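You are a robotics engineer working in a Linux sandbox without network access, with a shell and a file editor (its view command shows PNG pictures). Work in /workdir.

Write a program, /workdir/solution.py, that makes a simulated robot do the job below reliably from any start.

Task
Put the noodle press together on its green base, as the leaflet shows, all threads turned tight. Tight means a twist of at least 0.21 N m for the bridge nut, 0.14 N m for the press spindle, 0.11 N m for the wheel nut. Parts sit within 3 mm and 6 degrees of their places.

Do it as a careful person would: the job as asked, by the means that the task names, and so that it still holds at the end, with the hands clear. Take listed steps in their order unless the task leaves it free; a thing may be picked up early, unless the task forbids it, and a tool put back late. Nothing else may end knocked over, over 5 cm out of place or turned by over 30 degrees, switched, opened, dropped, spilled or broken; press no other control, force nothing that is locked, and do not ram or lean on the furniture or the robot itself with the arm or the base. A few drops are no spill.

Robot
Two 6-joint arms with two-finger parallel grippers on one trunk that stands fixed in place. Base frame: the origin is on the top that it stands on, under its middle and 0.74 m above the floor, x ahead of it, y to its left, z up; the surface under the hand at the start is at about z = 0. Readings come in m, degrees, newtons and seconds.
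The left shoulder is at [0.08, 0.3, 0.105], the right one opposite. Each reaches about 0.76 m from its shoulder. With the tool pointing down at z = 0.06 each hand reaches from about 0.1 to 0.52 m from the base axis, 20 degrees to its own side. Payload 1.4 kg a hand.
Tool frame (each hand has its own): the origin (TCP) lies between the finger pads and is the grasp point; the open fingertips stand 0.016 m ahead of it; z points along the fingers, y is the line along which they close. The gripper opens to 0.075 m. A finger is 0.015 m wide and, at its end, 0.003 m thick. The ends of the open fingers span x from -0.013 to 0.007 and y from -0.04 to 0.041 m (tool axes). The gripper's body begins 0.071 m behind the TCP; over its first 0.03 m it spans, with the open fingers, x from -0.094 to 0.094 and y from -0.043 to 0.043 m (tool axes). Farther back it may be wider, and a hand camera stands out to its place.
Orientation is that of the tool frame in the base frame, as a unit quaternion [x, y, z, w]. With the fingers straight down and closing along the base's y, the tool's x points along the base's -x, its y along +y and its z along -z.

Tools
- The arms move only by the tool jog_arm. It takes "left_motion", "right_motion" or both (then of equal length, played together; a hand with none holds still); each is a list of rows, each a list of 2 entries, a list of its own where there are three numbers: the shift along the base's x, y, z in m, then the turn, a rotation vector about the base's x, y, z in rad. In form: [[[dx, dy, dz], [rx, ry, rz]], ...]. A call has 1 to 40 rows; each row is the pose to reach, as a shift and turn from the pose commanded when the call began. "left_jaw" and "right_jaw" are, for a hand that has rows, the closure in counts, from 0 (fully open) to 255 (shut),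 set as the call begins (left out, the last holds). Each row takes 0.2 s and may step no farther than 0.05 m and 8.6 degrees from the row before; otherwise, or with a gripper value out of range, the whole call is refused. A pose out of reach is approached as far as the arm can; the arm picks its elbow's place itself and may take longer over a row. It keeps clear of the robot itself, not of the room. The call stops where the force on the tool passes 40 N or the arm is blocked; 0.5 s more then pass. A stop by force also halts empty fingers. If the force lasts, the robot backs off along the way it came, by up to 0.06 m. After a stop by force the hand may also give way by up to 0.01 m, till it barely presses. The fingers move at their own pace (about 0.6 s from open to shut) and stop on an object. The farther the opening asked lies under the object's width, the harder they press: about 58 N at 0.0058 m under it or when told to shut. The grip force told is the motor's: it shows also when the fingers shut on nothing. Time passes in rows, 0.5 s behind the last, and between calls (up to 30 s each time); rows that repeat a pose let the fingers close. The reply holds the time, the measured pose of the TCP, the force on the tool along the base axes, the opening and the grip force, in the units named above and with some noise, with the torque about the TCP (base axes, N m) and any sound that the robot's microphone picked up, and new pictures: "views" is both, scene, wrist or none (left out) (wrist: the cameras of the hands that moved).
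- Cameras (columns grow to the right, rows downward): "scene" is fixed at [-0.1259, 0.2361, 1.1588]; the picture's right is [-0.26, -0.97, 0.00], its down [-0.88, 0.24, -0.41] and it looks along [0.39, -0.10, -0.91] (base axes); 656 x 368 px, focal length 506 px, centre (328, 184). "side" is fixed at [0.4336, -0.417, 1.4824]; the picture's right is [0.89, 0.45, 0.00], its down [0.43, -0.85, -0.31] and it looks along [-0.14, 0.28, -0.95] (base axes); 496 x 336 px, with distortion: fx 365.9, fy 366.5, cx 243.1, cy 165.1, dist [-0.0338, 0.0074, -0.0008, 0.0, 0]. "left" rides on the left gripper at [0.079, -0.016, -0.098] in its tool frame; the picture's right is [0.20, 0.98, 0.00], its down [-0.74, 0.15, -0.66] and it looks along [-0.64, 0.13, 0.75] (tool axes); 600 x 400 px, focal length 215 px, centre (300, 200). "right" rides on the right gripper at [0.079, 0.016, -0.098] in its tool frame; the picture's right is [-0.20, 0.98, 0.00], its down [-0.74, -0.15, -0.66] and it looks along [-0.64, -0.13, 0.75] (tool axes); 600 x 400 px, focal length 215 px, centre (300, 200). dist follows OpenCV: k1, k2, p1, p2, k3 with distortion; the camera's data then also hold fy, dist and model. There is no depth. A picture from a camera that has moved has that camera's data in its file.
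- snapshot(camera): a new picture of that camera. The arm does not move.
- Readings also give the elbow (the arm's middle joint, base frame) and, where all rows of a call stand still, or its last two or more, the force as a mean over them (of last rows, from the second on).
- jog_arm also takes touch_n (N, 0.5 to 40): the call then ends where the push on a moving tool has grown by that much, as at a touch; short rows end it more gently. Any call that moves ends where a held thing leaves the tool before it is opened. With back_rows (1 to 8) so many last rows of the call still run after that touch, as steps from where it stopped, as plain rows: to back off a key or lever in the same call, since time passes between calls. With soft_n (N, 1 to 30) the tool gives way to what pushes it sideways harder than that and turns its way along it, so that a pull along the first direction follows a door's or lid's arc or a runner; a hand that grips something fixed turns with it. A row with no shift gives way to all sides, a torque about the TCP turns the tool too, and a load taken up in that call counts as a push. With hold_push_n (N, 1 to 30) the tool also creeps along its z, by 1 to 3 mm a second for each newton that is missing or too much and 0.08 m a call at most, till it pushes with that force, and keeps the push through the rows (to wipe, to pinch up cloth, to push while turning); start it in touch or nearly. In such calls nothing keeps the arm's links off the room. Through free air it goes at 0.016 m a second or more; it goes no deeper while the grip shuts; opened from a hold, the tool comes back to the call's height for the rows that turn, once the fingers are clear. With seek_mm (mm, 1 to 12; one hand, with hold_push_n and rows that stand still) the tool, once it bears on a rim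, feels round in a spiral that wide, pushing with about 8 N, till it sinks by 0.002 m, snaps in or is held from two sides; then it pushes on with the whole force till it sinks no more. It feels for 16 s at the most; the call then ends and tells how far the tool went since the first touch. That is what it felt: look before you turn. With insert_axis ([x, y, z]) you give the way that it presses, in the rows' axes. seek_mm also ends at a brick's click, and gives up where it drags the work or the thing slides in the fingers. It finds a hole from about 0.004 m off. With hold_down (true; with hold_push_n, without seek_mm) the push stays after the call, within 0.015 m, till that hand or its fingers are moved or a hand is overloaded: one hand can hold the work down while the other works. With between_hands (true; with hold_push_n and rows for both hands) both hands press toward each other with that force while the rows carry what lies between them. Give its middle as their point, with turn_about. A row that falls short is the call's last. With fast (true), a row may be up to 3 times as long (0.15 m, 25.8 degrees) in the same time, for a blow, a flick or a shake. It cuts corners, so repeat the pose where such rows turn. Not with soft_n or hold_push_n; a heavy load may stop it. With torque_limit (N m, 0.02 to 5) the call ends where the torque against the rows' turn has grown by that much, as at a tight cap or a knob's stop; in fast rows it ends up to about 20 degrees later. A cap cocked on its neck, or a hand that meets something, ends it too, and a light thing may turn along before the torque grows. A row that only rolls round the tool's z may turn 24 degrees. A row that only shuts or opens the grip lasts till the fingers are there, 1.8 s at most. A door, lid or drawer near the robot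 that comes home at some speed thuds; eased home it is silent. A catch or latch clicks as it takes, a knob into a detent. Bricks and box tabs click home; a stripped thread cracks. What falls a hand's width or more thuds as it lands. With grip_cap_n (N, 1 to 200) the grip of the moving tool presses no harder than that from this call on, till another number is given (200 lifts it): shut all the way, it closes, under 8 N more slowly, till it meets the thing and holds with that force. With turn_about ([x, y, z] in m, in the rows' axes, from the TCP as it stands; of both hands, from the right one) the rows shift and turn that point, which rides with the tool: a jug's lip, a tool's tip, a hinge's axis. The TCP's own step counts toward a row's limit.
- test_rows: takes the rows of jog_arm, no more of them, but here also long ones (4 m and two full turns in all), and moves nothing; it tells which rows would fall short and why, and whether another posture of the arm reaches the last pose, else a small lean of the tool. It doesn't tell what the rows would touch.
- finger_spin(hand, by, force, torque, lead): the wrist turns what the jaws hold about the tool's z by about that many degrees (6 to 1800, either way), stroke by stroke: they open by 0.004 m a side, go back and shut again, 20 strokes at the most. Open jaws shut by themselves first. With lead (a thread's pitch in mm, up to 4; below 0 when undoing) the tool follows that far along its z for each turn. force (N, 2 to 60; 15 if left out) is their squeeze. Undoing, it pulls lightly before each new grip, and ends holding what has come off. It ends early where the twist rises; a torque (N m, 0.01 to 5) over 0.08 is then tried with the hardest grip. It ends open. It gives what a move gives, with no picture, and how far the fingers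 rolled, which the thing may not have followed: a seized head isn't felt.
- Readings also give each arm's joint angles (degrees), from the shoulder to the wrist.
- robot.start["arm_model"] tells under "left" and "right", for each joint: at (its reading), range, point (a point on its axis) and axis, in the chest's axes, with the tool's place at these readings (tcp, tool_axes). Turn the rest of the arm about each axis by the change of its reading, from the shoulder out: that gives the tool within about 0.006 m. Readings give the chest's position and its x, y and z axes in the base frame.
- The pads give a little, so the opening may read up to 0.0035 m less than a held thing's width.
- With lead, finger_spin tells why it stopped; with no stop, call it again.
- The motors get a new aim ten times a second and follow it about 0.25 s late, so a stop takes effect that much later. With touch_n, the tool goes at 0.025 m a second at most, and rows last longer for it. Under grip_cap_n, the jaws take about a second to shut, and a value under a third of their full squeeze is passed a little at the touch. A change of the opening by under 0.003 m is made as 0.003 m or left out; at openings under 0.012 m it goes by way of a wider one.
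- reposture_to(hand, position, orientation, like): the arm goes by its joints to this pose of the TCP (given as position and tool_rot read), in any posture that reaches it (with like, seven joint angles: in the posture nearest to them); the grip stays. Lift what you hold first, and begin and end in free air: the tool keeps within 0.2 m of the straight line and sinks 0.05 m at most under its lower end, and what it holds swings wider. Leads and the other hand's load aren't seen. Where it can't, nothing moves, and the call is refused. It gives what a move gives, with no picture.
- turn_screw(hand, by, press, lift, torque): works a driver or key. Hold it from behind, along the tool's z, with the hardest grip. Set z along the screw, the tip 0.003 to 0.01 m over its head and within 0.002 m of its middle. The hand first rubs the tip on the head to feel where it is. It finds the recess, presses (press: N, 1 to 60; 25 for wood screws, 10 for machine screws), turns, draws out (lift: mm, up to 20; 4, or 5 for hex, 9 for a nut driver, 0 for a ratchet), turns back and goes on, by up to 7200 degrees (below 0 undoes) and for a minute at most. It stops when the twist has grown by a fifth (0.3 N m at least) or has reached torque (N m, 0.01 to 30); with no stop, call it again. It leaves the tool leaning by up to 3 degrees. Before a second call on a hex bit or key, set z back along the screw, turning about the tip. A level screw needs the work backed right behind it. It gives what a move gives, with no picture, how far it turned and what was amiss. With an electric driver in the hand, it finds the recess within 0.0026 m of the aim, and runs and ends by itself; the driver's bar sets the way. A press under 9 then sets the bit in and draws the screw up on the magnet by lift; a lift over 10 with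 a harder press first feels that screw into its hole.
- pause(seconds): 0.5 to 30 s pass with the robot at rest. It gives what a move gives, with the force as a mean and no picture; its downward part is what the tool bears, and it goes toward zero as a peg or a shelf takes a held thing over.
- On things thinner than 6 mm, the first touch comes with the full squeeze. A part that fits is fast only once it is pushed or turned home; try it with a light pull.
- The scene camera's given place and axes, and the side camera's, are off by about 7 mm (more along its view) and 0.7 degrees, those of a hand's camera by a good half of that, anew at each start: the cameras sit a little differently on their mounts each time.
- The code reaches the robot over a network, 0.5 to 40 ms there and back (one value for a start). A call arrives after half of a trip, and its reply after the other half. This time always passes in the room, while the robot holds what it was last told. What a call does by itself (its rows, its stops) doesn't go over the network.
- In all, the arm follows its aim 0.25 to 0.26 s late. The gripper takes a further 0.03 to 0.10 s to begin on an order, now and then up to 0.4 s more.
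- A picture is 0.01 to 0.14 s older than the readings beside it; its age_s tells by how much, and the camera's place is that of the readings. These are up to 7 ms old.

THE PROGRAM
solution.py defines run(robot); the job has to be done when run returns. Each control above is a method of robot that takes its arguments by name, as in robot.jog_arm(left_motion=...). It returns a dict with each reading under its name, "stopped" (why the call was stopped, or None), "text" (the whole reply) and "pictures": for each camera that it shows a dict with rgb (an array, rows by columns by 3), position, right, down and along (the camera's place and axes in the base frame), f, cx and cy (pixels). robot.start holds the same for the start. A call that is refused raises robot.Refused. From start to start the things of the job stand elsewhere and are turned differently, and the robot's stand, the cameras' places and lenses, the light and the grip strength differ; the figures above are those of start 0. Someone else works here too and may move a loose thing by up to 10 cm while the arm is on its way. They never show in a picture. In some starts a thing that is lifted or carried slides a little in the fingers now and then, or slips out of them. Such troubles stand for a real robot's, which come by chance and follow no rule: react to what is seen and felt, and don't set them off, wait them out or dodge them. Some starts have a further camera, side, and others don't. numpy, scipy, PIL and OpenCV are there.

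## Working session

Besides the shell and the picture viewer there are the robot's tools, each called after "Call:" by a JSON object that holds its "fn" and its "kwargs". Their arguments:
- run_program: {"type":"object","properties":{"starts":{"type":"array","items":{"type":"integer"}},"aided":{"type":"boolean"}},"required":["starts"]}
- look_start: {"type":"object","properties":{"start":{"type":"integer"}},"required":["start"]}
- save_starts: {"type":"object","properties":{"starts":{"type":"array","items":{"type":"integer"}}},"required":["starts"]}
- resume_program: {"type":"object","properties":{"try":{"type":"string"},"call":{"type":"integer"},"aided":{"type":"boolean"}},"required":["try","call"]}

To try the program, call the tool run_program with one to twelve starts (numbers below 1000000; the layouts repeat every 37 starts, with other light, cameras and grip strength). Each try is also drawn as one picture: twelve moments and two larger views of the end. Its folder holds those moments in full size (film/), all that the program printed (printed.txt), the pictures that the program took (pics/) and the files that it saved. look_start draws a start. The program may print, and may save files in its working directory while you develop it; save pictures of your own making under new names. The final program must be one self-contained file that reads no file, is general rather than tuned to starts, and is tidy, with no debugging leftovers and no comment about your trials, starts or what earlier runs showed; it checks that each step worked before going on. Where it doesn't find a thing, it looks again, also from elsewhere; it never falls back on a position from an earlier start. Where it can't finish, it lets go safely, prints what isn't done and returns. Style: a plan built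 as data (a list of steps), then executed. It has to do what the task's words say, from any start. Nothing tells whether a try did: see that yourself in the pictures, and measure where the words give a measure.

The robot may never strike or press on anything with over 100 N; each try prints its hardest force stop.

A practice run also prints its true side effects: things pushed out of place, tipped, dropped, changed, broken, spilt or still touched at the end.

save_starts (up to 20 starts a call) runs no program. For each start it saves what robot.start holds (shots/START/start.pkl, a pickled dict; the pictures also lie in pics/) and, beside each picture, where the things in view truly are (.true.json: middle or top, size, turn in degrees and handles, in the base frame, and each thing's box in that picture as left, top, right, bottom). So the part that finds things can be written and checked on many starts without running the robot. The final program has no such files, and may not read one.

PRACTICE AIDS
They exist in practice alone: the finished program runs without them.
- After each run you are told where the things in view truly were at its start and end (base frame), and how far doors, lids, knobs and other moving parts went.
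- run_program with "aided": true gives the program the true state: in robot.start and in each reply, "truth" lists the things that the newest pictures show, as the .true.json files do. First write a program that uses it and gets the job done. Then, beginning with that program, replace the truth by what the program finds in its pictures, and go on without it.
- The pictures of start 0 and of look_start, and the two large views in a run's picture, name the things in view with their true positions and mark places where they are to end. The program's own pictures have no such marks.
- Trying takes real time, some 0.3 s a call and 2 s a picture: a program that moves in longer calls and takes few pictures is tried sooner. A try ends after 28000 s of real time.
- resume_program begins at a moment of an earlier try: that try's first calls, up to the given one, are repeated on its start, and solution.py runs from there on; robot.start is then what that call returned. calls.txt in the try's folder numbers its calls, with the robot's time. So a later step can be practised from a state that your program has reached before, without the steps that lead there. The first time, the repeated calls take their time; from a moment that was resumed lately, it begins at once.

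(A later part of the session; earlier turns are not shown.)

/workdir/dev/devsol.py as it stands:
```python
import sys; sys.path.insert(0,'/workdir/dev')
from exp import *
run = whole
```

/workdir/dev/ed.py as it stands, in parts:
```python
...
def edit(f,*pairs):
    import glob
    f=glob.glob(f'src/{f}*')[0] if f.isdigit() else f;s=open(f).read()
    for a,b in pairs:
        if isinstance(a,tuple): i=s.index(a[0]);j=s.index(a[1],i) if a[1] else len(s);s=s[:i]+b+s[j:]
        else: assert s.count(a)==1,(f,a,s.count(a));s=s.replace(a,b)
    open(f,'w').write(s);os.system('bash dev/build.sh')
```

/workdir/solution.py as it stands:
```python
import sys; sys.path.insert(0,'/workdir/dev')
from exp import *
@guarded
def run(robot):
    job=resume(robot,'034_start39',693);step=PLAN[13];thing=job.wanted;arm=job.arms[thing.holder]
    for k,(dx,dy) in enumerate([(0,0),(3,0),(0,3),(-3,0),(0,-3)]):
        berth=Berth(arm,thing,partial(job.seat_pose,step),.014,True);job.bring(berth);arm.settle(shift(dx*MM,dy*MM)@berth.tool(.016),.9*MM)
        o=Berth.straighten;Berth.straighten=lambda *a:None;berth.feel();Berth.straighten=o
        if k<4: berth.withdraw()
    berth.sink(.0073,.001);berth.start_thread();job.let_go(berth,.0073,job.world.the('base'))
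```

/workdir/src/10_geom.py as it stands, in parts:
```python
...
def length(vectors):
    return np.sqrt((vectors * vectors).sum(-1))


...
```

```bash
cd /workdir && cat src/65_berth.py; cd dev; python calls.py 035.39 745 775
```

```text
# ---------------------------------------------------------------- seating and screwing

class Berth:
    """An arm's work on a thing at its seat, which is entered from some height above it.

    Where the hand has no room to go all the way, the thing may be left to slide the rest, up to a limit.
    """

    def __init__(self, arm, thing, seat, entry, turning, slide=0.0):
        self.world, self.arm, self.thing, self.seat, self.entry = arm.world, arm, thing, seat, entry
        self.holes = np.array([(piece.x, 0, 0) for piece in SHAPES[thing.kind] if piece.colour == "hole"] or [(0, 0, 0)])
        self.yaw = self.stroke = 0.0
        yaws = yaw_of(symmetries(None, 72) if turning else symmetries(thing.kind))
        space = Space(self.world, arm.hand, arm.hold.opening, None, [thing], mirrored(OTHER[arm.hand], PARK))
        rests = np.arange(0, slide + MM, 0.008)
        rates = np.array([comfort(space, self.tool(rest, yaws), entry + 0.022 - rest, turning) for rest in rests])
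        if rates.max() < 0:
            raise BadGrip("it can't be set down as it is held")
        self.rest, rates = next((rest, row) for rest, row in zip(rests, rates) if row.max() > 0)
        self.yaw, free = yaws[rates.argmax()], np.roll(rates > 0, -rates.argmax())
        if turning:
            ahead, behind = free.argmin() - 1, free[::-1].argmin()
            self.yaw, self.stroke = self.yaw + ahead * 5 * DEG, min(ahead + behind, 27) * 5 * DEG

    @property
    def grip(self):
        """The tool's pose in the thing's frame."""
        return inverse(self.world.local(self.thing)) if self.thing.holder else self.arm.hold.pose

    def tool(self, height, yaw=0.0):
        """The tool's pose that has the thing at this height over its seat."""
        return shift(z=height) @ self.seat() @ turn(2, self.yaw + yaw) @ self.grip

    @property
    def offset(self):
        return (self.arm.pose @ inverse(self.grip) - self.seat())[:3, 3]

    @property
    def heights(self):
        """How high over the seat the thing's holes are, or its middle."""
        return carry(inverse(self.seat()) @ self.arm.pose @ inverse(self.grip), self.holes) @ self.seat()[2, :3]

    def is_down(self, height):
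        """Whether the thing has got to this height; deep in, it may stay a little higher for drooping in the fingers."""
        return self.heights.max() < height + np.clip(0.4 * (self.entry - height), 0.0035, 0.0055)

    @property
    def swung(self):
        return yaw_of(self.arm.pose @ inverse(self.tool(0)))

    def postures(self):
        """Postures that span the arm's work here."""
        heights, yaws = np.meshgrid(np.linspace(0, self.entry + 0.03, 4), np.linspace(0, -self.stroke, int(3 * self.stroke) + 1))
        return self.arm.joints(self.tool(heights.ravel(), yaws.ravel()))

    def shove(self, up):
        """Moves the thing up or down and toward the seat's axis; one with two holes is also straightened."""
        askew = step_between(self.arm.pose, self.tool(0))[3:] * (len(self.holes) > 1)
        self.arm.nudge(np.r_[-0.7 * self.offset[:2], up, 0.6 * askew])

    def sink(self, height, within):
        """Lowers the thing toward a height, gently; tells whether it got there."""
        for _ in range(int(max(self.offset[2] - height, 0) / 0.04) + 4):
            way = self.offset[2] - height
            if way < within:
                return True
            self.shove(-min(way - 0.005, 0.04) if way > 0.016 else -way - 0.5 * MM)
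            if self.arm.read("force")[2] > (5.5 if len(self.holes) == 1 else 2.5):
                break
        return self.offset[2] < height + within

    def straighten(self, up):
        """Stops pressing, and brings the thing upright onto the seat's axis, so much higher."""
        self.arm.relax()
        self.arm.settle(self.tool(self.offset[2] + up), 0.9 * MM, 3)

    def feel(self):
        """Feels for the way in: round in a spiral, or by swaying the thing about the lower of its holes."""
        arm, beat = self.arm, np.linspace(0, 2 * np.pi, 25)[1:]
        if len(self.holes) == 1:
            self.straighten(0.002)
            arm.stay(hold_push_n=6, seek_mm=5, insert_axis=[0, 0, -1], pressing=False)
            arm.ease_off()
            if 0.02 < self.offset[2] < self.entry - 0.02:
                self.straighten(0)
        else:
            pivot = self.world.pose(self.thing) @ shift(*self.holes[self.heights.argmin()])
            sway = pivot @ shift(0.003 * np.sin(3 * beat)) @ turn(2, 2.5 * DEG * np.sin(beat)) @ inverse(pivot)
            arm.follow(arm.joints(sway @ arm.aimed_pose), pressing=True)

    def insert(self, height, look):
        """Lowers the thing through the entry to a height, feeling for the way in where it is held up."""
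        for goal, within in ((max(self.entry - 0.008, height), 0.002), (height, 0.001)):
            for tries_left in range(2 if self.entry > 0.1 or len(self.holes) > 1 else 1, -1, -1):
                if not self.sink(goal, within) or (len(self.holes) > 1 and goal > height):
                    look()
                if self.is_down(goal + MM * (goal > height)):
                    break
                if not tries_left:
                    raise Trouble("it doesn't go in")
                self.feel()

    def centre(self, place):
        """Shifts the seated thing right onto its place, so that the play of stacked parts doesn't add up."""
        kind = self.thing.kind
        aside = middle_of(kind, place) - middle_of(kind, self.world.pose(self.thing))
        if length(aside[:2]) > 0.5 * MM:
            goal = shift(*np.clip(aside[:2], -0.002, 0.002), 0.3 * MM) @ self.arm.pose
            self.arm.relax()
            self.arm.settle(goal, 0.45 * MM, 6)

    def withdraw(self):
        """Lifts the thing off again; tells whether it came free."""
        for _ in range(24):
            if self.heights.min() > self.entry + 0.006:
                return True
            self.shove(0.014)
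            if self.arm.read("force")[2] < -9:
                break
        return False

    def swing(self, start, end, height, speed, push=0.0, **options):
        """Swings the tool about the seat's axis, once the jaws have done as told; tells whether it got round."""
        arm = self.arm
        q = arm.joints(self.tool(height, np.linspace(start, end, 40)))
        return arm.follow(np.vstack([arm.aim, paced(arm.hand, np.vstack([arm.aim, q + arm.strain(q, push)]), speed)]), **options)

    def key(self):
        """Turns the thing on the end of a hexagon till it drops over it."""
        for yaw in np.arange(4 * DEG, min(self.stroke, 80 * DEG), 4 * DEG):
            if self.offset[2] < 0.004:
                break
            self.arm.follow(self.arm.joints(self.tool(self.offset[2], -yaw))[None], push=3, pressing=True)
        self.sink(0, 0.001)

    def start_thread(self):
        """Turns the thing into its thread, and tries with a light pull that it has caught."""
        height = self.offset[2]
        self.swing(0, -self.stroke, height, 0.7, push=4.5, pressing=True)
        pressed = self.offset[2]
        self.arm.relax(push=-3)
        if self.offset[2] > min(height + 0.004, pressed + 0.003):
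            raise Trouble("the thread has not caught")

    def tighten(self, height, torque):
        """Turns the thing stroke by stroke till it bears more than the torque.

        The fingers' squeeze limits the torque.  As they would slip off in a long stroke, the
        strokes are short once the thread resists.
        """
        arm, idle, twists, turned = self.arm, [0.04], [], 0.0
        angle, squeeze = self.stroke, 30.0
        while len(twists) < 14 and turned < 20 * np.pi:
            limit = {"torque_limit": 0.05 + 0.5 * torque} if angle == self.stroke else {}
            whole = self.swing(0, -angle, height, 0.8, pressing=True, opening=0, grip_cap_n=min(squeeze, 200), **limit)
            if abs(arm.opening - arm.hold.width) > 0.004:
                raise Trouble("the fingers slipped off it")
            twist = (arm.read("torque")[2] - np.median(idle)) * whole
            if whole and twist < 0.06:
                idle.append(arm.read("torque")[2])
                angle = self.stroke
            else:
                twists.append(twist)
                angle, squeeze = 20 * DEG, squeeze * (1.25 if twist < torque + 0.12 and not limit else 1)
            turned -= self.swung
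            if sum(twist > torque + 0.05 for twist in twists) >= 2 and len(twists) >= 4:
                return turned
            height = max(height + self.swung / (2 * np.pi) * MM, 1.5 * MM)
            self.swing(self.swung, 0, height, 1.0, opening=arm.hold.width + 0.012)
            arm.settle(self.tool(height), 1.8 * MM, 2)
        if max(twists, default=0) < torque + 0.03:
            raise Trouble("it doesn't get tight")
        return turned
745 l 1 1.6 [ 0.6  1.4 -4.3  0.3] [349.4 148.5 242.7] F [0.9, -2.3, 0.8] Tz 0.01 27.1 58.0 
746 l 1 0.8 [ 0.6 -0.7 -0.7 -0.2] [349.7 147.4 241.5] F [0.3, -0.2, -0.7] Tz -0.01 27.1 58.2 
747 l 1 0.7 [-3.   0.3 -0.7  0.1] [347.9 147.2 240.4] F [0.7, -0.6, 0.3] Tz -0.02 27.1 57.6 
748 l 1 0.7 [-1.2  0.4  0.4  0.2] [346.9 146.9 240.1] F [0.8, -0.1, -0.8] Tz 0.01 27.1 58.1 
749 l 1 18.2 [0. 0. 0. 0.] [348.9 148.  231.3] F [-1.7, 0.1, 7.7] Tz -0.05 27.3 58.7 ush_n=6 ek_mm=5 _axis=[0, 0, -1] the left tool went since the first touch: [0.0, 0.0002, -0.0011]
750 l 4 1.3 [4.3 0.8 9.3 0. ] [349.9 149.3 231.7] F [-5.1, 0.6, 1.9] Tz 0.04 27.1 57.6 
751 l 1 0.8 [-8.2  3.6 -4.2 -0. ] [348.9 148.7 231.5] F [-0.1, -3.8, 7.1] Tz 0.06 27.1 57.7 
752 l 4 1.3 [ 4.4 -5.3  7.1 -0. ] [349.6 147.6 231.5] F [-2.1, 1.5, 0.2] Tz 0.01 27.1 57.8 
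753 l 4 1.4 [-0.9  0.2 13.9 -0. ] [349.2 147.  236.8] F [0.3, 0.9, -2.1] Tz 0.03 27.1 58.3 
754 l 5 1.5 [ 0.   0.6 14.   0. ] [348.7 147.3 252. ] F [-0.7, 2.3, -3.4] Tz 0.02 27.1 58.2 
755 r 18 4.2 [-154.5 -535.8  112.8  -51.5] [ 217.8 -483.5  287.8] F [0.2, 1.1, -0.8] Tz 0.02 44.1 0.0 
756 l 8 2.2 [ 1.3 -0.5  1.3 -0.8] [346.5 141.8 254.2] F [-2.1, 2.2, -2.9] Tz -0.05 27.1 57.8 
757 r 18 4.8 [ 154.1  534.6 -114.5   51.5] [368.7  46.8 172.2] F [-1.8, -1.5, -0.8] Tz 0.02 44.1 0.0 
758 l 1 0.7 [0. 0. 0. 0.] [347.1 142.7 253.3] F [0.3, -0.1, -1.4] Tz -0.05 27.1 58.3 views=wrist 
759 l 4 2.2 [ 4.1  7.2 -6.9  1.6] [351.1 149.8 243.8] F [-0.4, -1.7, -0.2] Tz -0.02 27.1 57.8 
760 l 1 0.7 [0. 0. 0. 0.] [351.1 149.8 243.8] F [0.1, -1.2, 0.1] Tz -0.04 27.1 58.4 views=wrist 
761 l 1 1.5 [-1.3 -0.5 -1.7 -0.2] [351.4 150.3 242.8] F [0.4, -0.4, 0.1] Tz 0.01 27.1 58.3 
762 l 1 0.8 [-1.5 -1.  -1.8 -0. ] [350.  149.5 241.5] F [0.3, -0.4, -0.4] Tz 0.01 27.1 58.1 
763 l 1 0.7 [-0.2 -3.4 -1.6 -0.2] [349.2 147.5 241.3] F [-0.9, 1.1, 0.2] Tz 0.01 27.1 58.2 
764 l 1 0.8 [ 0.5 -1.6 -1.3 -0.1] [349.6 145.9 238.2] F [1.2, 0.7, -0.3] Tz -0.03 27.1 57.3 
765 l 1 0.7 [ 0.2  0.1  1.7 -0. ] [350.  145.7 240.2] F [-0.4, 1.2, -3.6] Tz -0.01 27.1 58.1 
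766 l 1 17.9 [0. 0. 0. 0.] [349.2 147.4 230.1] F [-1.2, 1.8, 4.4] Tz -0.03 27.1 58.2 ush_n=6 ek_mm=5 _axis=[0, 0, -1] the left tool went since the first touch: [0.0, 0.0002, -0.001]
767 l 1 0.8 [3.6 0.7 7.9 0. ] [350.4 149.1 230.4] F [-4.6, 2.6, 1.6] Tz 0.01 27.1 58.0 
768 l 1 0.7 [-6.7  6.9 -2.7  0. ] [349.4 148.7 230.9] F [-0.8, -4.1, 8.0] Tz 0.04 27.1 58.1 
769 l 4 1.4 [ 4.1 -5.3  7.3 -0. ] [350.2 148.2 230.8] F [-2.7, 3.1, -1.5] Tz 0.0 27.1 57.9 
770 l 1 0.7 [-5.1  8.5 -1.5  0. ] [349.5 149.1 231.2] F [0.9, -3.5, 4.7] Tz 0.09 27.1 58.4 
771 l 4 1.4 [ 4.9 -6.3  6.  -0. ] [350.3 148.8 231. ] F [-1.2, 2.2, -2.5] Tz -0.03 27.1 58.1 
772 l 26 5.7 [   8.2   23.6  -14.9 -114.3] [363.2 165.1 230.5] F [0.8, -0.6, 6.1] Tz 0.06 27.1 57.9 
773 l 4 1.4 [  8.1 -11.3  25.2  -0.6] [363.3 163.  232. ] F [-0.2, 1.7, -2.7] Tz 0.02 27.1 58.2 
774 l 4 1.3 [-3.2  2.  -9.4  0.6] [363.1 162.6 231.7] F [-0.5, 1.9, -0.5] Tz -0.03 27.1 58.1 
775 l 1 0.9 [0. 0. 0. 0.] [363.9 162.1 231.9] F [0.0, 0.9, 0.0] Tz -0.03 44.1 0.0 t_jaw=105 
```

```bash
cd /workdir/dev && python -c "
from ed import edit
edit('50',('give = 0.5 * slopes','give = 0.28 * slopes'),('np.clip(length(give), 0.003, 0.01)','np.clip(length(give), 0.0025, 0.007)'))
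"; cd /workdir; cat src/70_job.py
```

```text
# ---------------------------------------------------------------- the job

# A part goes to x on the base, in or on another part.  Heights (mm) are those of its foot: where it
# begins to engage and where it ends.  It goes the last millimetres (turn) only by turning, and a
# thread must then bear the torque (N m).
Step = namedtuple("Step", "kind x on entry seat turn torque", defaults=[0, 0])
PLAN = [
    Step("drip pan", 0, "base", 22, 18),
    Step("noodle sieve", 0, "drip pan", 35, 21),
    Step("short pillar", ROD_X, "base", 211, 18),
    Step("short pillar", -ROD_X, "base", 211, 18),
    Step("barrel yoke", 0, "base", 211, 73),
    Step("noodle die", 0, "barrel yoke", 89, 83),
    Step("dough barrel", 0, "noodle die", 97, 86),
    Step("wooden plunger", 0, "dough barrel", 146, 86),
    Step("thrust pad", 0, "wooden plunger", 165, 158),
    Step("tall pillar", ROD_X, "base", 211, 83),
    Step("tall pillar", -ROD_X, "base", 211, 83),
    Step("press bridge", 0, "base", 211, 183),
    Step("bridge nut", ROD_X, "base", 211, 197, 7.3, 0.21),
    Step("bridge nut", -ROD_X, "base", 211, 197, 7.3, 0.21),
    Step("press spindle", 0, "press bridge", 207, 176, 9.5, 0.14),
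    Step("hand wheel", 0, "press spindle", 247, 225, 9),
    Step("wheel nut", 0, "press spindle", 247, 237, 5.5, 0.11),
]
OUTLOOKS = np.array([[-12, -15, 87, 80, -8, -72], [-2, -22, 99, 78, -33, -99], [54, -2, 88, 77, -53, -106],
                     [89, -20, 108, 81, -64, -104], [58, -18, 94, 81, 21, 72], [1, -24, 104, 81, 42, 104]]) * DEG
SURVEY = [*OUTLOOKS[:4], PARK, *OUTLOOKS[4:], PARK]
SWINGS = np.array([0, -16, 10]) * DEG
ATTEMPTS = 12


class Job:
    def __init__(self, robot):
        self.robot, self.world = robot, World()
        self.mishaps = Trouble, robot.Refused, ValueError, cv2.error
        self.world.note(robot.start)
        self.arms = {hand: Arm(robot, self.world, hand) for hand in SIDE}
        self.views, self.wanted = [], None
        self.ruled_out, self.failed_grips, self.spent_spots = [], [], []

    # ------------------------------------------------------------ seeing

    def rise(self, arm):
        """Lifts the tool straight up, leaning it outward as much as the wrist needs."""
        start = arm.pose
        tilts = np.arange(0, 60, 2)[:, None] * DEG * np.r_[0, 0, 0, np.sin(arm.q[0]), -np.cos(arm.q[0]), 0]
        path = [arm.q]
        for height in np.arange(0.015, 0.28 - start[2, 3], 0.015):
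            q = arm.joints(shift(z=height) @ nudged(start, tilts))
            path.append(q[np.minimum(joint_leeway(q), 3 * DEG).argmax()])
        if len(path) > 1:
            arm.follow(paced(arm.hand, np.array(path), 0.5))

    def pictures(self, *arms):
        """New views from the cameras of these arms."""
        reply = self.robot.jog_arm(views="wrist", **{arm.hand + "_motion": [[[0, 0, 0], [0, 0, 0]]] for arm in arms})
        self.world.note(reply)
        return [self.world.view(arm.hand, reply["pictures"][arm.hand]) for arm in arms]

    def overviews(self):
        return [self.world.view(camera, self.robot.snapshot(camera=camera)["pictures"][camera])
                for camera in self.robot.start["pictures"] if camera not in SIDE]

    def gather(self, swing):
        """Adds views of the whole table to the kept ones, from outlooks that are swung aside by an angle."""
        for hand, postures in (("left", [PARK]), ("right", SURVEY), ("left", SURVEY)):
            for q in postures:
                self.arms[hand].travel(mirrored(hand, q if q is PARK else q + np.r_[swing, np.zeros(5)]))
                if q is not PARK:
                    self.world.kept += self.pictures(self.arms[hand])
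        self.world.kept += self.overviews()

    def survey(self):
        world = self.world
        world.kept = [world.view(camera, picture) for camera, picture in self.robot.start["pictures"].items()]
        for arm in self.arms.values():
            self.rise(arm)
        for swing in SWINGS:
            self.gather(swing)
            if sum(len(sightings(world, view, ["base"], 0.6)) for view in world.kept) >= 4:
                break
        map_table(world, world.kept)
        if missing(world, "base"):
            raise Trouble("the base is nowhere to be seen")
        find_leaflet(world, world.kept, world.the("base"))
        world.add("wall", backward(world.pose(world.the("base"))), spread_of(1, 1))
        if not take_stock(world, world.kept):
            self.gather(SWINGS[1])
            take_stock(world, world.kept)
        self.check_headings(world.kept, world.present)
        world.kept = []

    def look(self, *arms):
        """Fits the world to new pictures from these arms; gives each seen thing's support."""
        self.views = self.pictures(*arms)
        supports = self.study(self.views)
        built = [support for thing, support in supports.items() if thing.fitted or thing.kind == "base"]
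        if built and np.median(built) < 0.25 and follow_base(self.world, self.views, self.overviews()) > 0.008:
            raise Trouble("the base has shifted")
        return supports

    def study(self, views):
        world = self.world
        for thing in world.present:
            if thing.holder:
                world.loosen(thing, spread_of([0.4, 0.1, 0.4], 0.5), np.zeros(3))
            else:
                world.loosen(thing, resting_spread(thing.kind, thing.anchor, 0.3, 0.1))
        supports, changed = world.supports(world.fit(views)), False
        for thing, support in supports.items():
            if thing.holder:
                changed |= self.follow_slide(views, thing, support)
            elif support < 0.3 and not thing.fitted and thing.kind != "base":
                if paints_of(thing.kind) or thing is self.wanted or len(views) > 2:
                    thing.lost = True
                    changed |= locate(world, views, thing, NEARBY, least_support(thing.kind) + 0.1)
                    thing.lost = False
        changed |= self.check_headings(views, [thing for thing in supports if supports[thing] > 0.3])
        return world.supports(world.fit(views)) if changed else supports

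    def follow_slide(self, views, thing, support):
        """Tries whether the views show a held thing slid or tipped in the fingers."""
        if support > (0.9 if len(views) > 1 else 0.6):
            return False
        world, arm, large = self.world, self.arms[thing.holder], bounding_ball(thing.kind)[1] > 0.025
        top = max([0] + [piece.high for piece in SHAPES[thing.kind] if 2.2 * piece.radius > arm.opening])
        slides = [(drop, 0) for drop in np.arange(0, max(top - inverse(world.local(thing))[2, 3], MM), 0.007)]
        if support < 0.75:
            slides += product((0, 0.007), (0, -10, 10) if large else [0])
        poses = [shift(*-drop * arm.pose[2, :3]) @ turn(1, angle * DEG) @ world.local(thing) for drop, angle in dict.fromkeys(slides)]
        if support < 0.4:
            poses.append(inverse(arm.hold.pose))
        return world.try_poses(views, thing, poses, spread_of([2.5, 1, 2.5], [2, 4, 2] if large else [1, 2, 1]), support + 0.06)

    def check_headings(self, views, things):
        """Settles what outlines leave in doubt: how the spokes lie, and which end of the spindle is which."""
        world, changed = self.world, False
        for thing in things:
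            if thing.kind == "hand wheel" and not thing.holder:
                align_spokes(world, views, thing)
            pose = world.pose(thing)
            if thing.kind in LYING and not thing.holder and pose[2, 2] < 0.7:
                if min(length((world.camera_at(view)[0] - pose)[:3, 3]) for view in views) < 0.25 or len(views) > 2:
                    poses = [pose, end_for_end(thing.kind, pose)]
                    changed = world.try_poses(views, thing, poses, resting_spread(thing.kind, pose, 2, 4), 0.3)
        return changed

    def find_on_base(self, step, thing):
        """Looks from two sides whether a thing is in its place, or stuck on the way there."""
        world, seat = self.world, self.seat_pose(step)
        for arm in sorted(self.arms.values(), key=lambda arm: length((arm.pose - seat)[:3, 3])):
            arm.travel(viewpoint(world, arm.space(), middle_of(thing.kind, seat), 0.22, 40 * DEG))
        support = self.look(*self.arms.values()).get(thing, 0.65)
        poses = list(seat @ shift(z=np.linspace(step.turn, step.entry - step.seat, 3) * MM))
        for piece in SHAPES[thing.kind]:
            if piece.colour == "hole":
                poses += list(poses[0] @ shift(piece.x) @ turn(2, np.array([8, -8, 16, -16]) * DEG) @ shift(-piece.x))
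        if world.try_poses(self.views, thing, [seat, *poses], spread_of(4, 4), max(support - 0.05, 0.4)):
            thing.lost = False
        thing.fitted = self.sits(thing, seat, step.turn * MM * bool(step.torque))

    def sits(self, thing, seat, leeway=0.0):
        """Whether the thing is seen on its seat, or up to so far above it."""
        pose = inverse(seat) @ self.world.pose(thing)
        off = pose[:3, 3] - np.clip(pose[2, 3], 0, leeway) * UP
        return not thing.lost and length(off) < 0.0035 and pose[2, 2] > np.cos(6 * DEG)

    def look_at(self, arm, point, distance, elevation, across=None):
        """Adds a view of a point on the table to the kept ones."""
        self.park(self.arms[OTHER[arm.hand]])
        arm.travel(viewpoint(self.world, arm.space(), point, distance, elevation * DEG, across))
        self.look(arm)
        self.world.kept += self.views

    def nearest_arms(self, point):
        return sorted(self.arms.values(), key=lambda arm: length(arm_root(arm.hand) - point))

    def find(self, thing):
        """Seeks a lost thing: from over its last place with either hand, then all over the table."""
        world = self.world
        last = middle_of(thing.kind, world.pose(thing)) * [1, 1, 0]
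        try:
            for arm in self.nearest_arms(last):
                self.look_at(arm, last, 0.32, 65)
                reach = NEARBY * (2 if paints_of(thing.kind) else 1)
                if locate(world, world.kept, thing, reach, least_support(thing.kind) + 0.1, True, self.ruled_out):
                    break
            else:
                self.gather(RANDOM.uniform(*SWINGS[1:]))
                self.study(world.kept[2:])
                if not locate(world, world.kept, thing, ANYWHERE, least_support(thing.kind), True, self.ruled_out):
                    self.ruled_out = []
                    raise Trouble("it is nowhere to be seen")
            world.kept = []
            if thing.kind in TUMBLING:
                self.inspect(thing)
        finally:
            world.kept = []

    def inspect(self, thing):
        """Looks closely at a found thing, from above and toward one end, to tell how it rests."""
        world, kind = self.world, thing.kind
        arm = self.nearest_arms(world.pose(thing)[:3, 3])[0]
        for distance, elevation in ((0.18, 70), (0.13 + height_of(kind) / 2, 35)):
            pose = world.pose(thing)
            self.look_at(arm, middle_of(kind, pose), distance, elevation, np.cross(UP, pose[:3, 2]))
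            thing.lost = True
            locate(world, world.kept, thing, 0.06, 0.3, True, hunches=[pose])
        if thing.lost:
            self.ruled_out.append(middle_of(kind, world.pose(thing)))
            raise Trouble("what was found is something else")
        settle_attitude(world, world.kept, thing)

    # ------------------------------------------------------------ taking and setting down

    def park(self, arm):
        if joint_travel(arm.q - mirrored(arm.hand, PARK)) > 0.03:
            arm.travel(mirrored(arm.hand, PARK))

    def untangle(self):
        """Makes room when an arm is hemmed in: each hand backs off to where it has most, and an empty one parks."""
        for arm in self.arms.values():
            with suppress(*self.mishaps):
                poses = shift(*0.02 * np.mgrid[-1:2, -1:2, 0:3].reshape(3, -1)) @ arm.pose
                q = arm.joints(poses)
                rooms = arm.space().room(q) + arm.space().room((q + arm.q) / 2)
                arm.glide(poses[np.argmax(rooms - (joint_leeway(q) < 0))], 0.3)
                if not arm.held:
                    self.park(arm)

    def allowed(self, hand, pose):
        """Whether a grip is worth trying: it hasn't failed, and the robot's own guard lets the tool there."""
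        arm = self.arms[hand]
        if any(length(step_between(pose, failed) / spread_of(15, 20)) < 1 for failed in self.failed_grips):
            return False
        if min(length(pose[:2, 3] - arm_root(side)[:2]) for side in SIDE) > 0.27 and pose[0, 3] > 0.2:
            return True
        self.park(self.arms[OTHER[hand]])
        rows = step_between(tool_pose(hand, arm.aim), tool_pose(hand, np.linspace(arm.aim, arm.joints(shift(z=-0.004) @ pose), 40)))
        return not re.search(r"40 \(row", self.robot.test_rows(**{hand + "_motion": rows.reshape(-1, 2, 3).tolist()})["text"])

    def approach(self, thing, transfer):
        """Puts the open fingers round the thing, checking on the way that it is there; tells whether they got there."""
        world, arm, hold = self.world, self.arms[transfer.hand], transfer.hold

        def above(height):
            pose = world.pose(thing) @ transfer.spin @ hold.pose
            return pose @ shift(z=-height) if transfer.towed else shift(z=height) @ pose

        planned, clear, arm.hold = above(0), above(hover(thing.kind)), hold
        self.park(self.arms[OTHER[arm.hand]])
        arm.stay(opening=hold.opening)
        arm.travel(arm.joints(clear))
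        for height in (0.015, 0.0):
            if self.look(arm).get(thing, 1) < least_support(thing.kind) - 0.19:
                self.ruled_out.append(middle_of(thing.kind, world.pose(thing)))
                self.failed_grips.append(planned)
                world.lose(thing)
            if thing.lost or length(step_between(planned, above(0)) / spread_of(12, 12)) > 1:
                arm.glide(clear)
                raise Trouble("it isn't where it was")
            arm.glide(above(height))
        return arm.settle(above(0), 1.2 * MM) < 0.004

    def pick(self, thing, transfer):
        world, arm, hold = self.world, self.arms[transfer.hand], transfer.hold
        reached = self.approach(thing, transfer)
        if reached:
            arm.stay(opening=0, grip_cap_n=200)
        taken_at, lift = arm.pose, shift(z=lift_for(world, thing))
        if reached and max(hold.width - 0.005, 0.3 * hold.width) < arm.opening < hold.width + 0.003:
            thing.anchor = thing.anchor @ transfer.spin
            world.hand_over(thing, arm.hand, spread_of(0.1, 0.1))
            world.loosen(thing, spread_of([0.4, 3, 0.4], [2, 0.7, 2]), np.zeros(3))
            world.pinch(thing, hold.pinched)
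            arm.held = thing
            arm.glide(lift @ taken_at, 0.4)
            if arm.read("force")[2] > -8 or (arm.pose - lift @ taken_at)[2, 3] > -0.025:
                arm.settle(lift @ taken_at, 0.012, 1)
                self.look(arm)
                return
        self.failed_grips.append(taken_at)
        arm.release()
        arm.glide(lift @ taken_at)
        self.look(arm)
        raise Trouble("the fingers didn't get it")

    def tow(self, thing, transfer):
        """Drags the thing over the table, and looks where it has got to."""
        world, arm = self.world, self.arms[transfer.hand]
        way = shift(*(transfer.goal - world.pose(thing))[:2, 3])
        self.approach(thing, transfer)
        arm.stay(opening=0, grip_cap_n=30)
        arm.glide(way @ arm.pose, 0.25, push=0 if transfer.hold.width else 3, pressing=True)
        arm.release()
        arm.glide(arm.pose @ shift(z=-hover(thing.kind)))
        world.put(thing, transfer.goal, spread_of(1, 1))
        world.lose(thing)

    def watch(self, berth, elevation):
        """Sends the other hand to where its camera sees the berth's entry from the side."""
        world, arm, watcher = self.world, berth.arm, self.arms[OTHER[berth.arm.hand]]
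        space, mouth = Space(world, watcher.hand, watcher.opening, other_q=berth.postures()), berth.seat()[:3, 3] + berth.entry * UP
        across = mouth - (arm.pose @ world.mount(arm.hand))[:3, 3]
        watcher.travel(viewpoint(world, space, mouth, 0.18, elevation, across))

    def bring(self, berth, elevation=20 * DEG):
        """Carries the held thing to just over its entry, and lines it up under both cameras."""
        arm = berth.arm
        self.park(self.arms[OTHER[arm.hand]])
        arm.travel(arm.joints(berth.tool(berth.entry + 0.022)))
        self.watch(berth, elevation)
        for height in (0.01, 0.004):
            self.look(*self.arms.values())
            arm.glide(berth.tool(berth.entry + height))
        arm.settle(berth.tool(berth.entry + 0.003), 0.9 * MM)

    def let_go(self, berth, height=0.0, on=None):
        """Leaves the thing at this height over its seat; tells whether both cameras then show it there."""
        world, arm, thing = self.world, berth.arm, berth.thing
        left_at, seat = world.pose(thing), shift(z=height) @ berth.seat()
        aside = np.clip((left_at - seat)[:2, 3], -MM, MM) if on else (left_at - seat)[:2, 3]
        arm.release()
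        thing.fitted = bool(on)
        world.put(thing, shift(*aside) @ seat @ turn(2, yaw_of(inverse(seat) @ left_at)),
                  spread_of([1, 1, 0.5], [0.3, 0.3, 1]) if on else resting_spread(thing.kind, seat, 2, 2), on)
        arm.glide(shift(z=0.02) @ arm.pose, 0.4)
        views = self.pictures(*self.arms.values())
        support = self.study(views).get(thing, 1)
        if support < 0.6 and not world.try_poses(views, thing, [left_at], spread_of(3, 4), max(support + 0.2, 0.55)) and support < 0.25:
            world.lose(thing)
        arm.glide(shift(z=berth.entry - height - berth.rest + 0.008) @ arm.pose, 0.6)
        return self.sits(thing, shift(z=height) @ berth.seat())

    def set_down(self, arm, spot=None):
        """Puts the held thing on the table."""
        if spot is None:
            spot = Chooser(self.world, arm.held, self.spent_spots).spot_for(arm.hand, arm.hold)
        self.spent_spots.append(middle_of(arm.held.kind, spot))
        berth = Berth(arm, arm.held, spot.copy, hover(arm.held.kind) - 0.022, False)
        self.bring(berth, 30 * DEG)
        berth.sink(0, 0.5 * MM)
        self.let_go(berth)

    def lower(self, arm):
        """Puts the held thing straight down on whatever is under it."""
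        start, thing = arm.pose, arm.held
        for _ in range(40):
            arm.nudge(np.r_[-0.01 * UP, 0, 0, 0])
            if arm.read("force")[2] > 5.5:
                break
        arm.release()
        self.world.lose(thing)
        arm.glide(start)

    def put_away(self, arm):
        try:
            self.set_down(arm)
        except BadGrip:
            self.lower(arm)

    # ------------------------------------------------------------ the steps

    def place_of(self, step):
        return self.world.pose(self.world.the("base")) @ shift(step.x * MM, 0, step.seat * MM)

    def seat_pose(self, step):
        """Where a part goes in: as near to its place as the part that takes it allows."""
        seat, below = self.place_of(step), self.world.pose(self.world.the(step.on))
        aside = (below @ shift(step.x * MM, 0, step.entry * MM - below[2, 3]) - seat)[:2, 3]
        return shift(*unit(aside) * max(length(aside) - 0.5 * MM, 0)) @ seat

    def take(self, step, thing):
        """Gets the thing into a hand, held so that it can go to its place."""
        for _ in range(6):
            if thing.lost:
                self.find(thing)
            rise = (step.entry - step.seat) * MM + 0.025
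            transfer = Chooser(self.world, thing, self.spent_spots).choose(self.seat_pose(step), rise, step.turn > 0, self.allowed)
            if not transfer:
                self.failed_grips = []
                self.world.lose(thing)
                raise Trouble("neither hand can take it where it seems to be")
            if transfer.towed:
                self.tow(thing, transfer)
                continue
            self.pick(thing, transfer)
            if transfer.goal is None:
                return
            self.set_down(self.arms[thing.holder], transfer.goal)
        raise Trouble("no grip suits its place")

    def fit(self, step, thing, attempt):
        """Puts the held thing in its place, or into the start of its thread."""
        arm = self.arms[thing.holder]
        berth = Berth(arm, thing, partial(self.seat_pose, step), (step.entry - step.seat) * MM, step.turn > 0,
                      slide=0.04 if step.x and not step.turn else 0.0)
        self.bring(berth, (20, 40, 10)[attempt % 3] * DEG)
        height, look = step.turn * MM if step.torque else 0.0, partial(self.look, *self.arms.values())
        try:
            berth.insert(step.turn * MM + berth.rest, look)
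            if step.turn and not step.torque:
                berth.key()
            look()
            if not berth.is_down(height + berth.rest) or length(berth.offset[:2]) > 0.005:
                raise Trouble("it doesn't go in")
            if step.torque:
                berth.start_thread()
            if not (step.turn or step.x):
                berth.centre(self.place_of(step))
        except Trouble:
            if berth.withdraw() or not arm.held:
                raise
        thing.fitted = self.let_go(berth, height, self.world.the("base"))
        if not thing.fitted:
            raise Trouble("it doesn't sit in its place")

    def screw(self, step, thing):
        """Turns a thing that has caught its thread down till it is tight."""
        world, chooser = self.world, Chooser(self.world, thing)
        hand, hold = chooser.options[chooser.rate_goal(self.seat_pose(step), 0.035, True).argmax()]
        arm, seat = self.arms[hand], partial(self.seat_pose, step)
        arm.hold, height = hold, np.clip((world.pose(thing) - seat())[2, 3], MM, step.turn * MM)
        berth = Berth(arm, thing, seat, 0.012, True)
        self.park(self.arms[OTHER[hand]])
        arm.stay(opening=hold.opening)
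        arm.travel(arm.joints(berth.tool(height + 0.025)))
        self.watch(berth, 20 * DEG)
        self.look(*self.arms.values())
        arm.glide(berth.tool(height))
        arm.settle(berth.tool(height), 1.2 * MM)
        world.loosen(thing, spread_of([0, 0, step.turn / 2], 0))
        try:
            berth.tighten(height, step.torque)
        except Trouble:
            arm.release()
            arm.glide(shift(z=0.025) @ arm.pose)
            self.look(*self.arms.values())
            raise
        world.put(thing, seat(), spread_of(1, 1))
        if not self.let_go(berth, 0.0, world.the("base")):
            raise Trouble("it is tight short of its place")

    def do(self, step):
        """Carries a step out; after a mishap it goes on from whatever state that left."""
        spare = [thing for thing in self.world.things if thing.kind == step.kind and not thing.fitted]
        thing = min(spare, key=lambda thing: (thing.lost, length((self.world.pose(thing) - self.seat_pose(step))[:2, 3])))
        self.wanted, regrip = thing, False
        self.ruled_out, self.failed_grips, self.spent_spots = [], [], []
        for attempt in range(ATTEMPTS):
            held_before = bool(thing.holder)
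            try:
                if thing.holder and regrip:
                    self.put_away(self.arms[thing.holder])
                aside = length((self.world.pose(thing) - self.seat_pose(step))[:2, 3])
                if not (thing.fitted or thing.holder) and aside < (0.08 if thing.lost else 0.02):
                    self.find_on_base(step, thing)
                if not (thing.fitted or thing.holder):
                    self.take(step, thing)
                if not thing.fitted:
                    self.fit(step, thing, attempt)
                if step.torque:
                    self.screw(step, thing)
                return
            except self.mishaps as trouble:
                print(f"{step.kind}: {trouble}")
                regrip = isinstance(trouble, BadGrip) or (held_before and not regrip)
                if isinstance(trouble, NoWay):
                    self.untangle()
        raise Trouble(f"the {step.kind} could not be fitted")

    def leave(self):
        """Sets down what is still held, and clears the hands off the work."""
        for arm in sorted(self.arms.values(), key=lambda arm: not arm.held):
            for empty in (self.put_away, self.put_away, self.lower):
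                with suppress(*self.mishaps):
                    if arm.held:
                        empty(arm)
            with suppress(*self.mishaps):
                self.park(arm)


def run(robot):
    job, steps = Job(robot), list(PLAN)
    try:
        job.survey()
        while steps:
            job.do(steps[0])
            steps.pop(0)
    except job.mishaps as trouble:
        print(f"Stopped: {trouble}.  Not done: {', '.join(step.kind for step in steps)}.")
    job.leave()
```

```bash
cd /workdir && cp dev/devsol.py solution.py && cp -r src src_036
```

```text
(no output)
```

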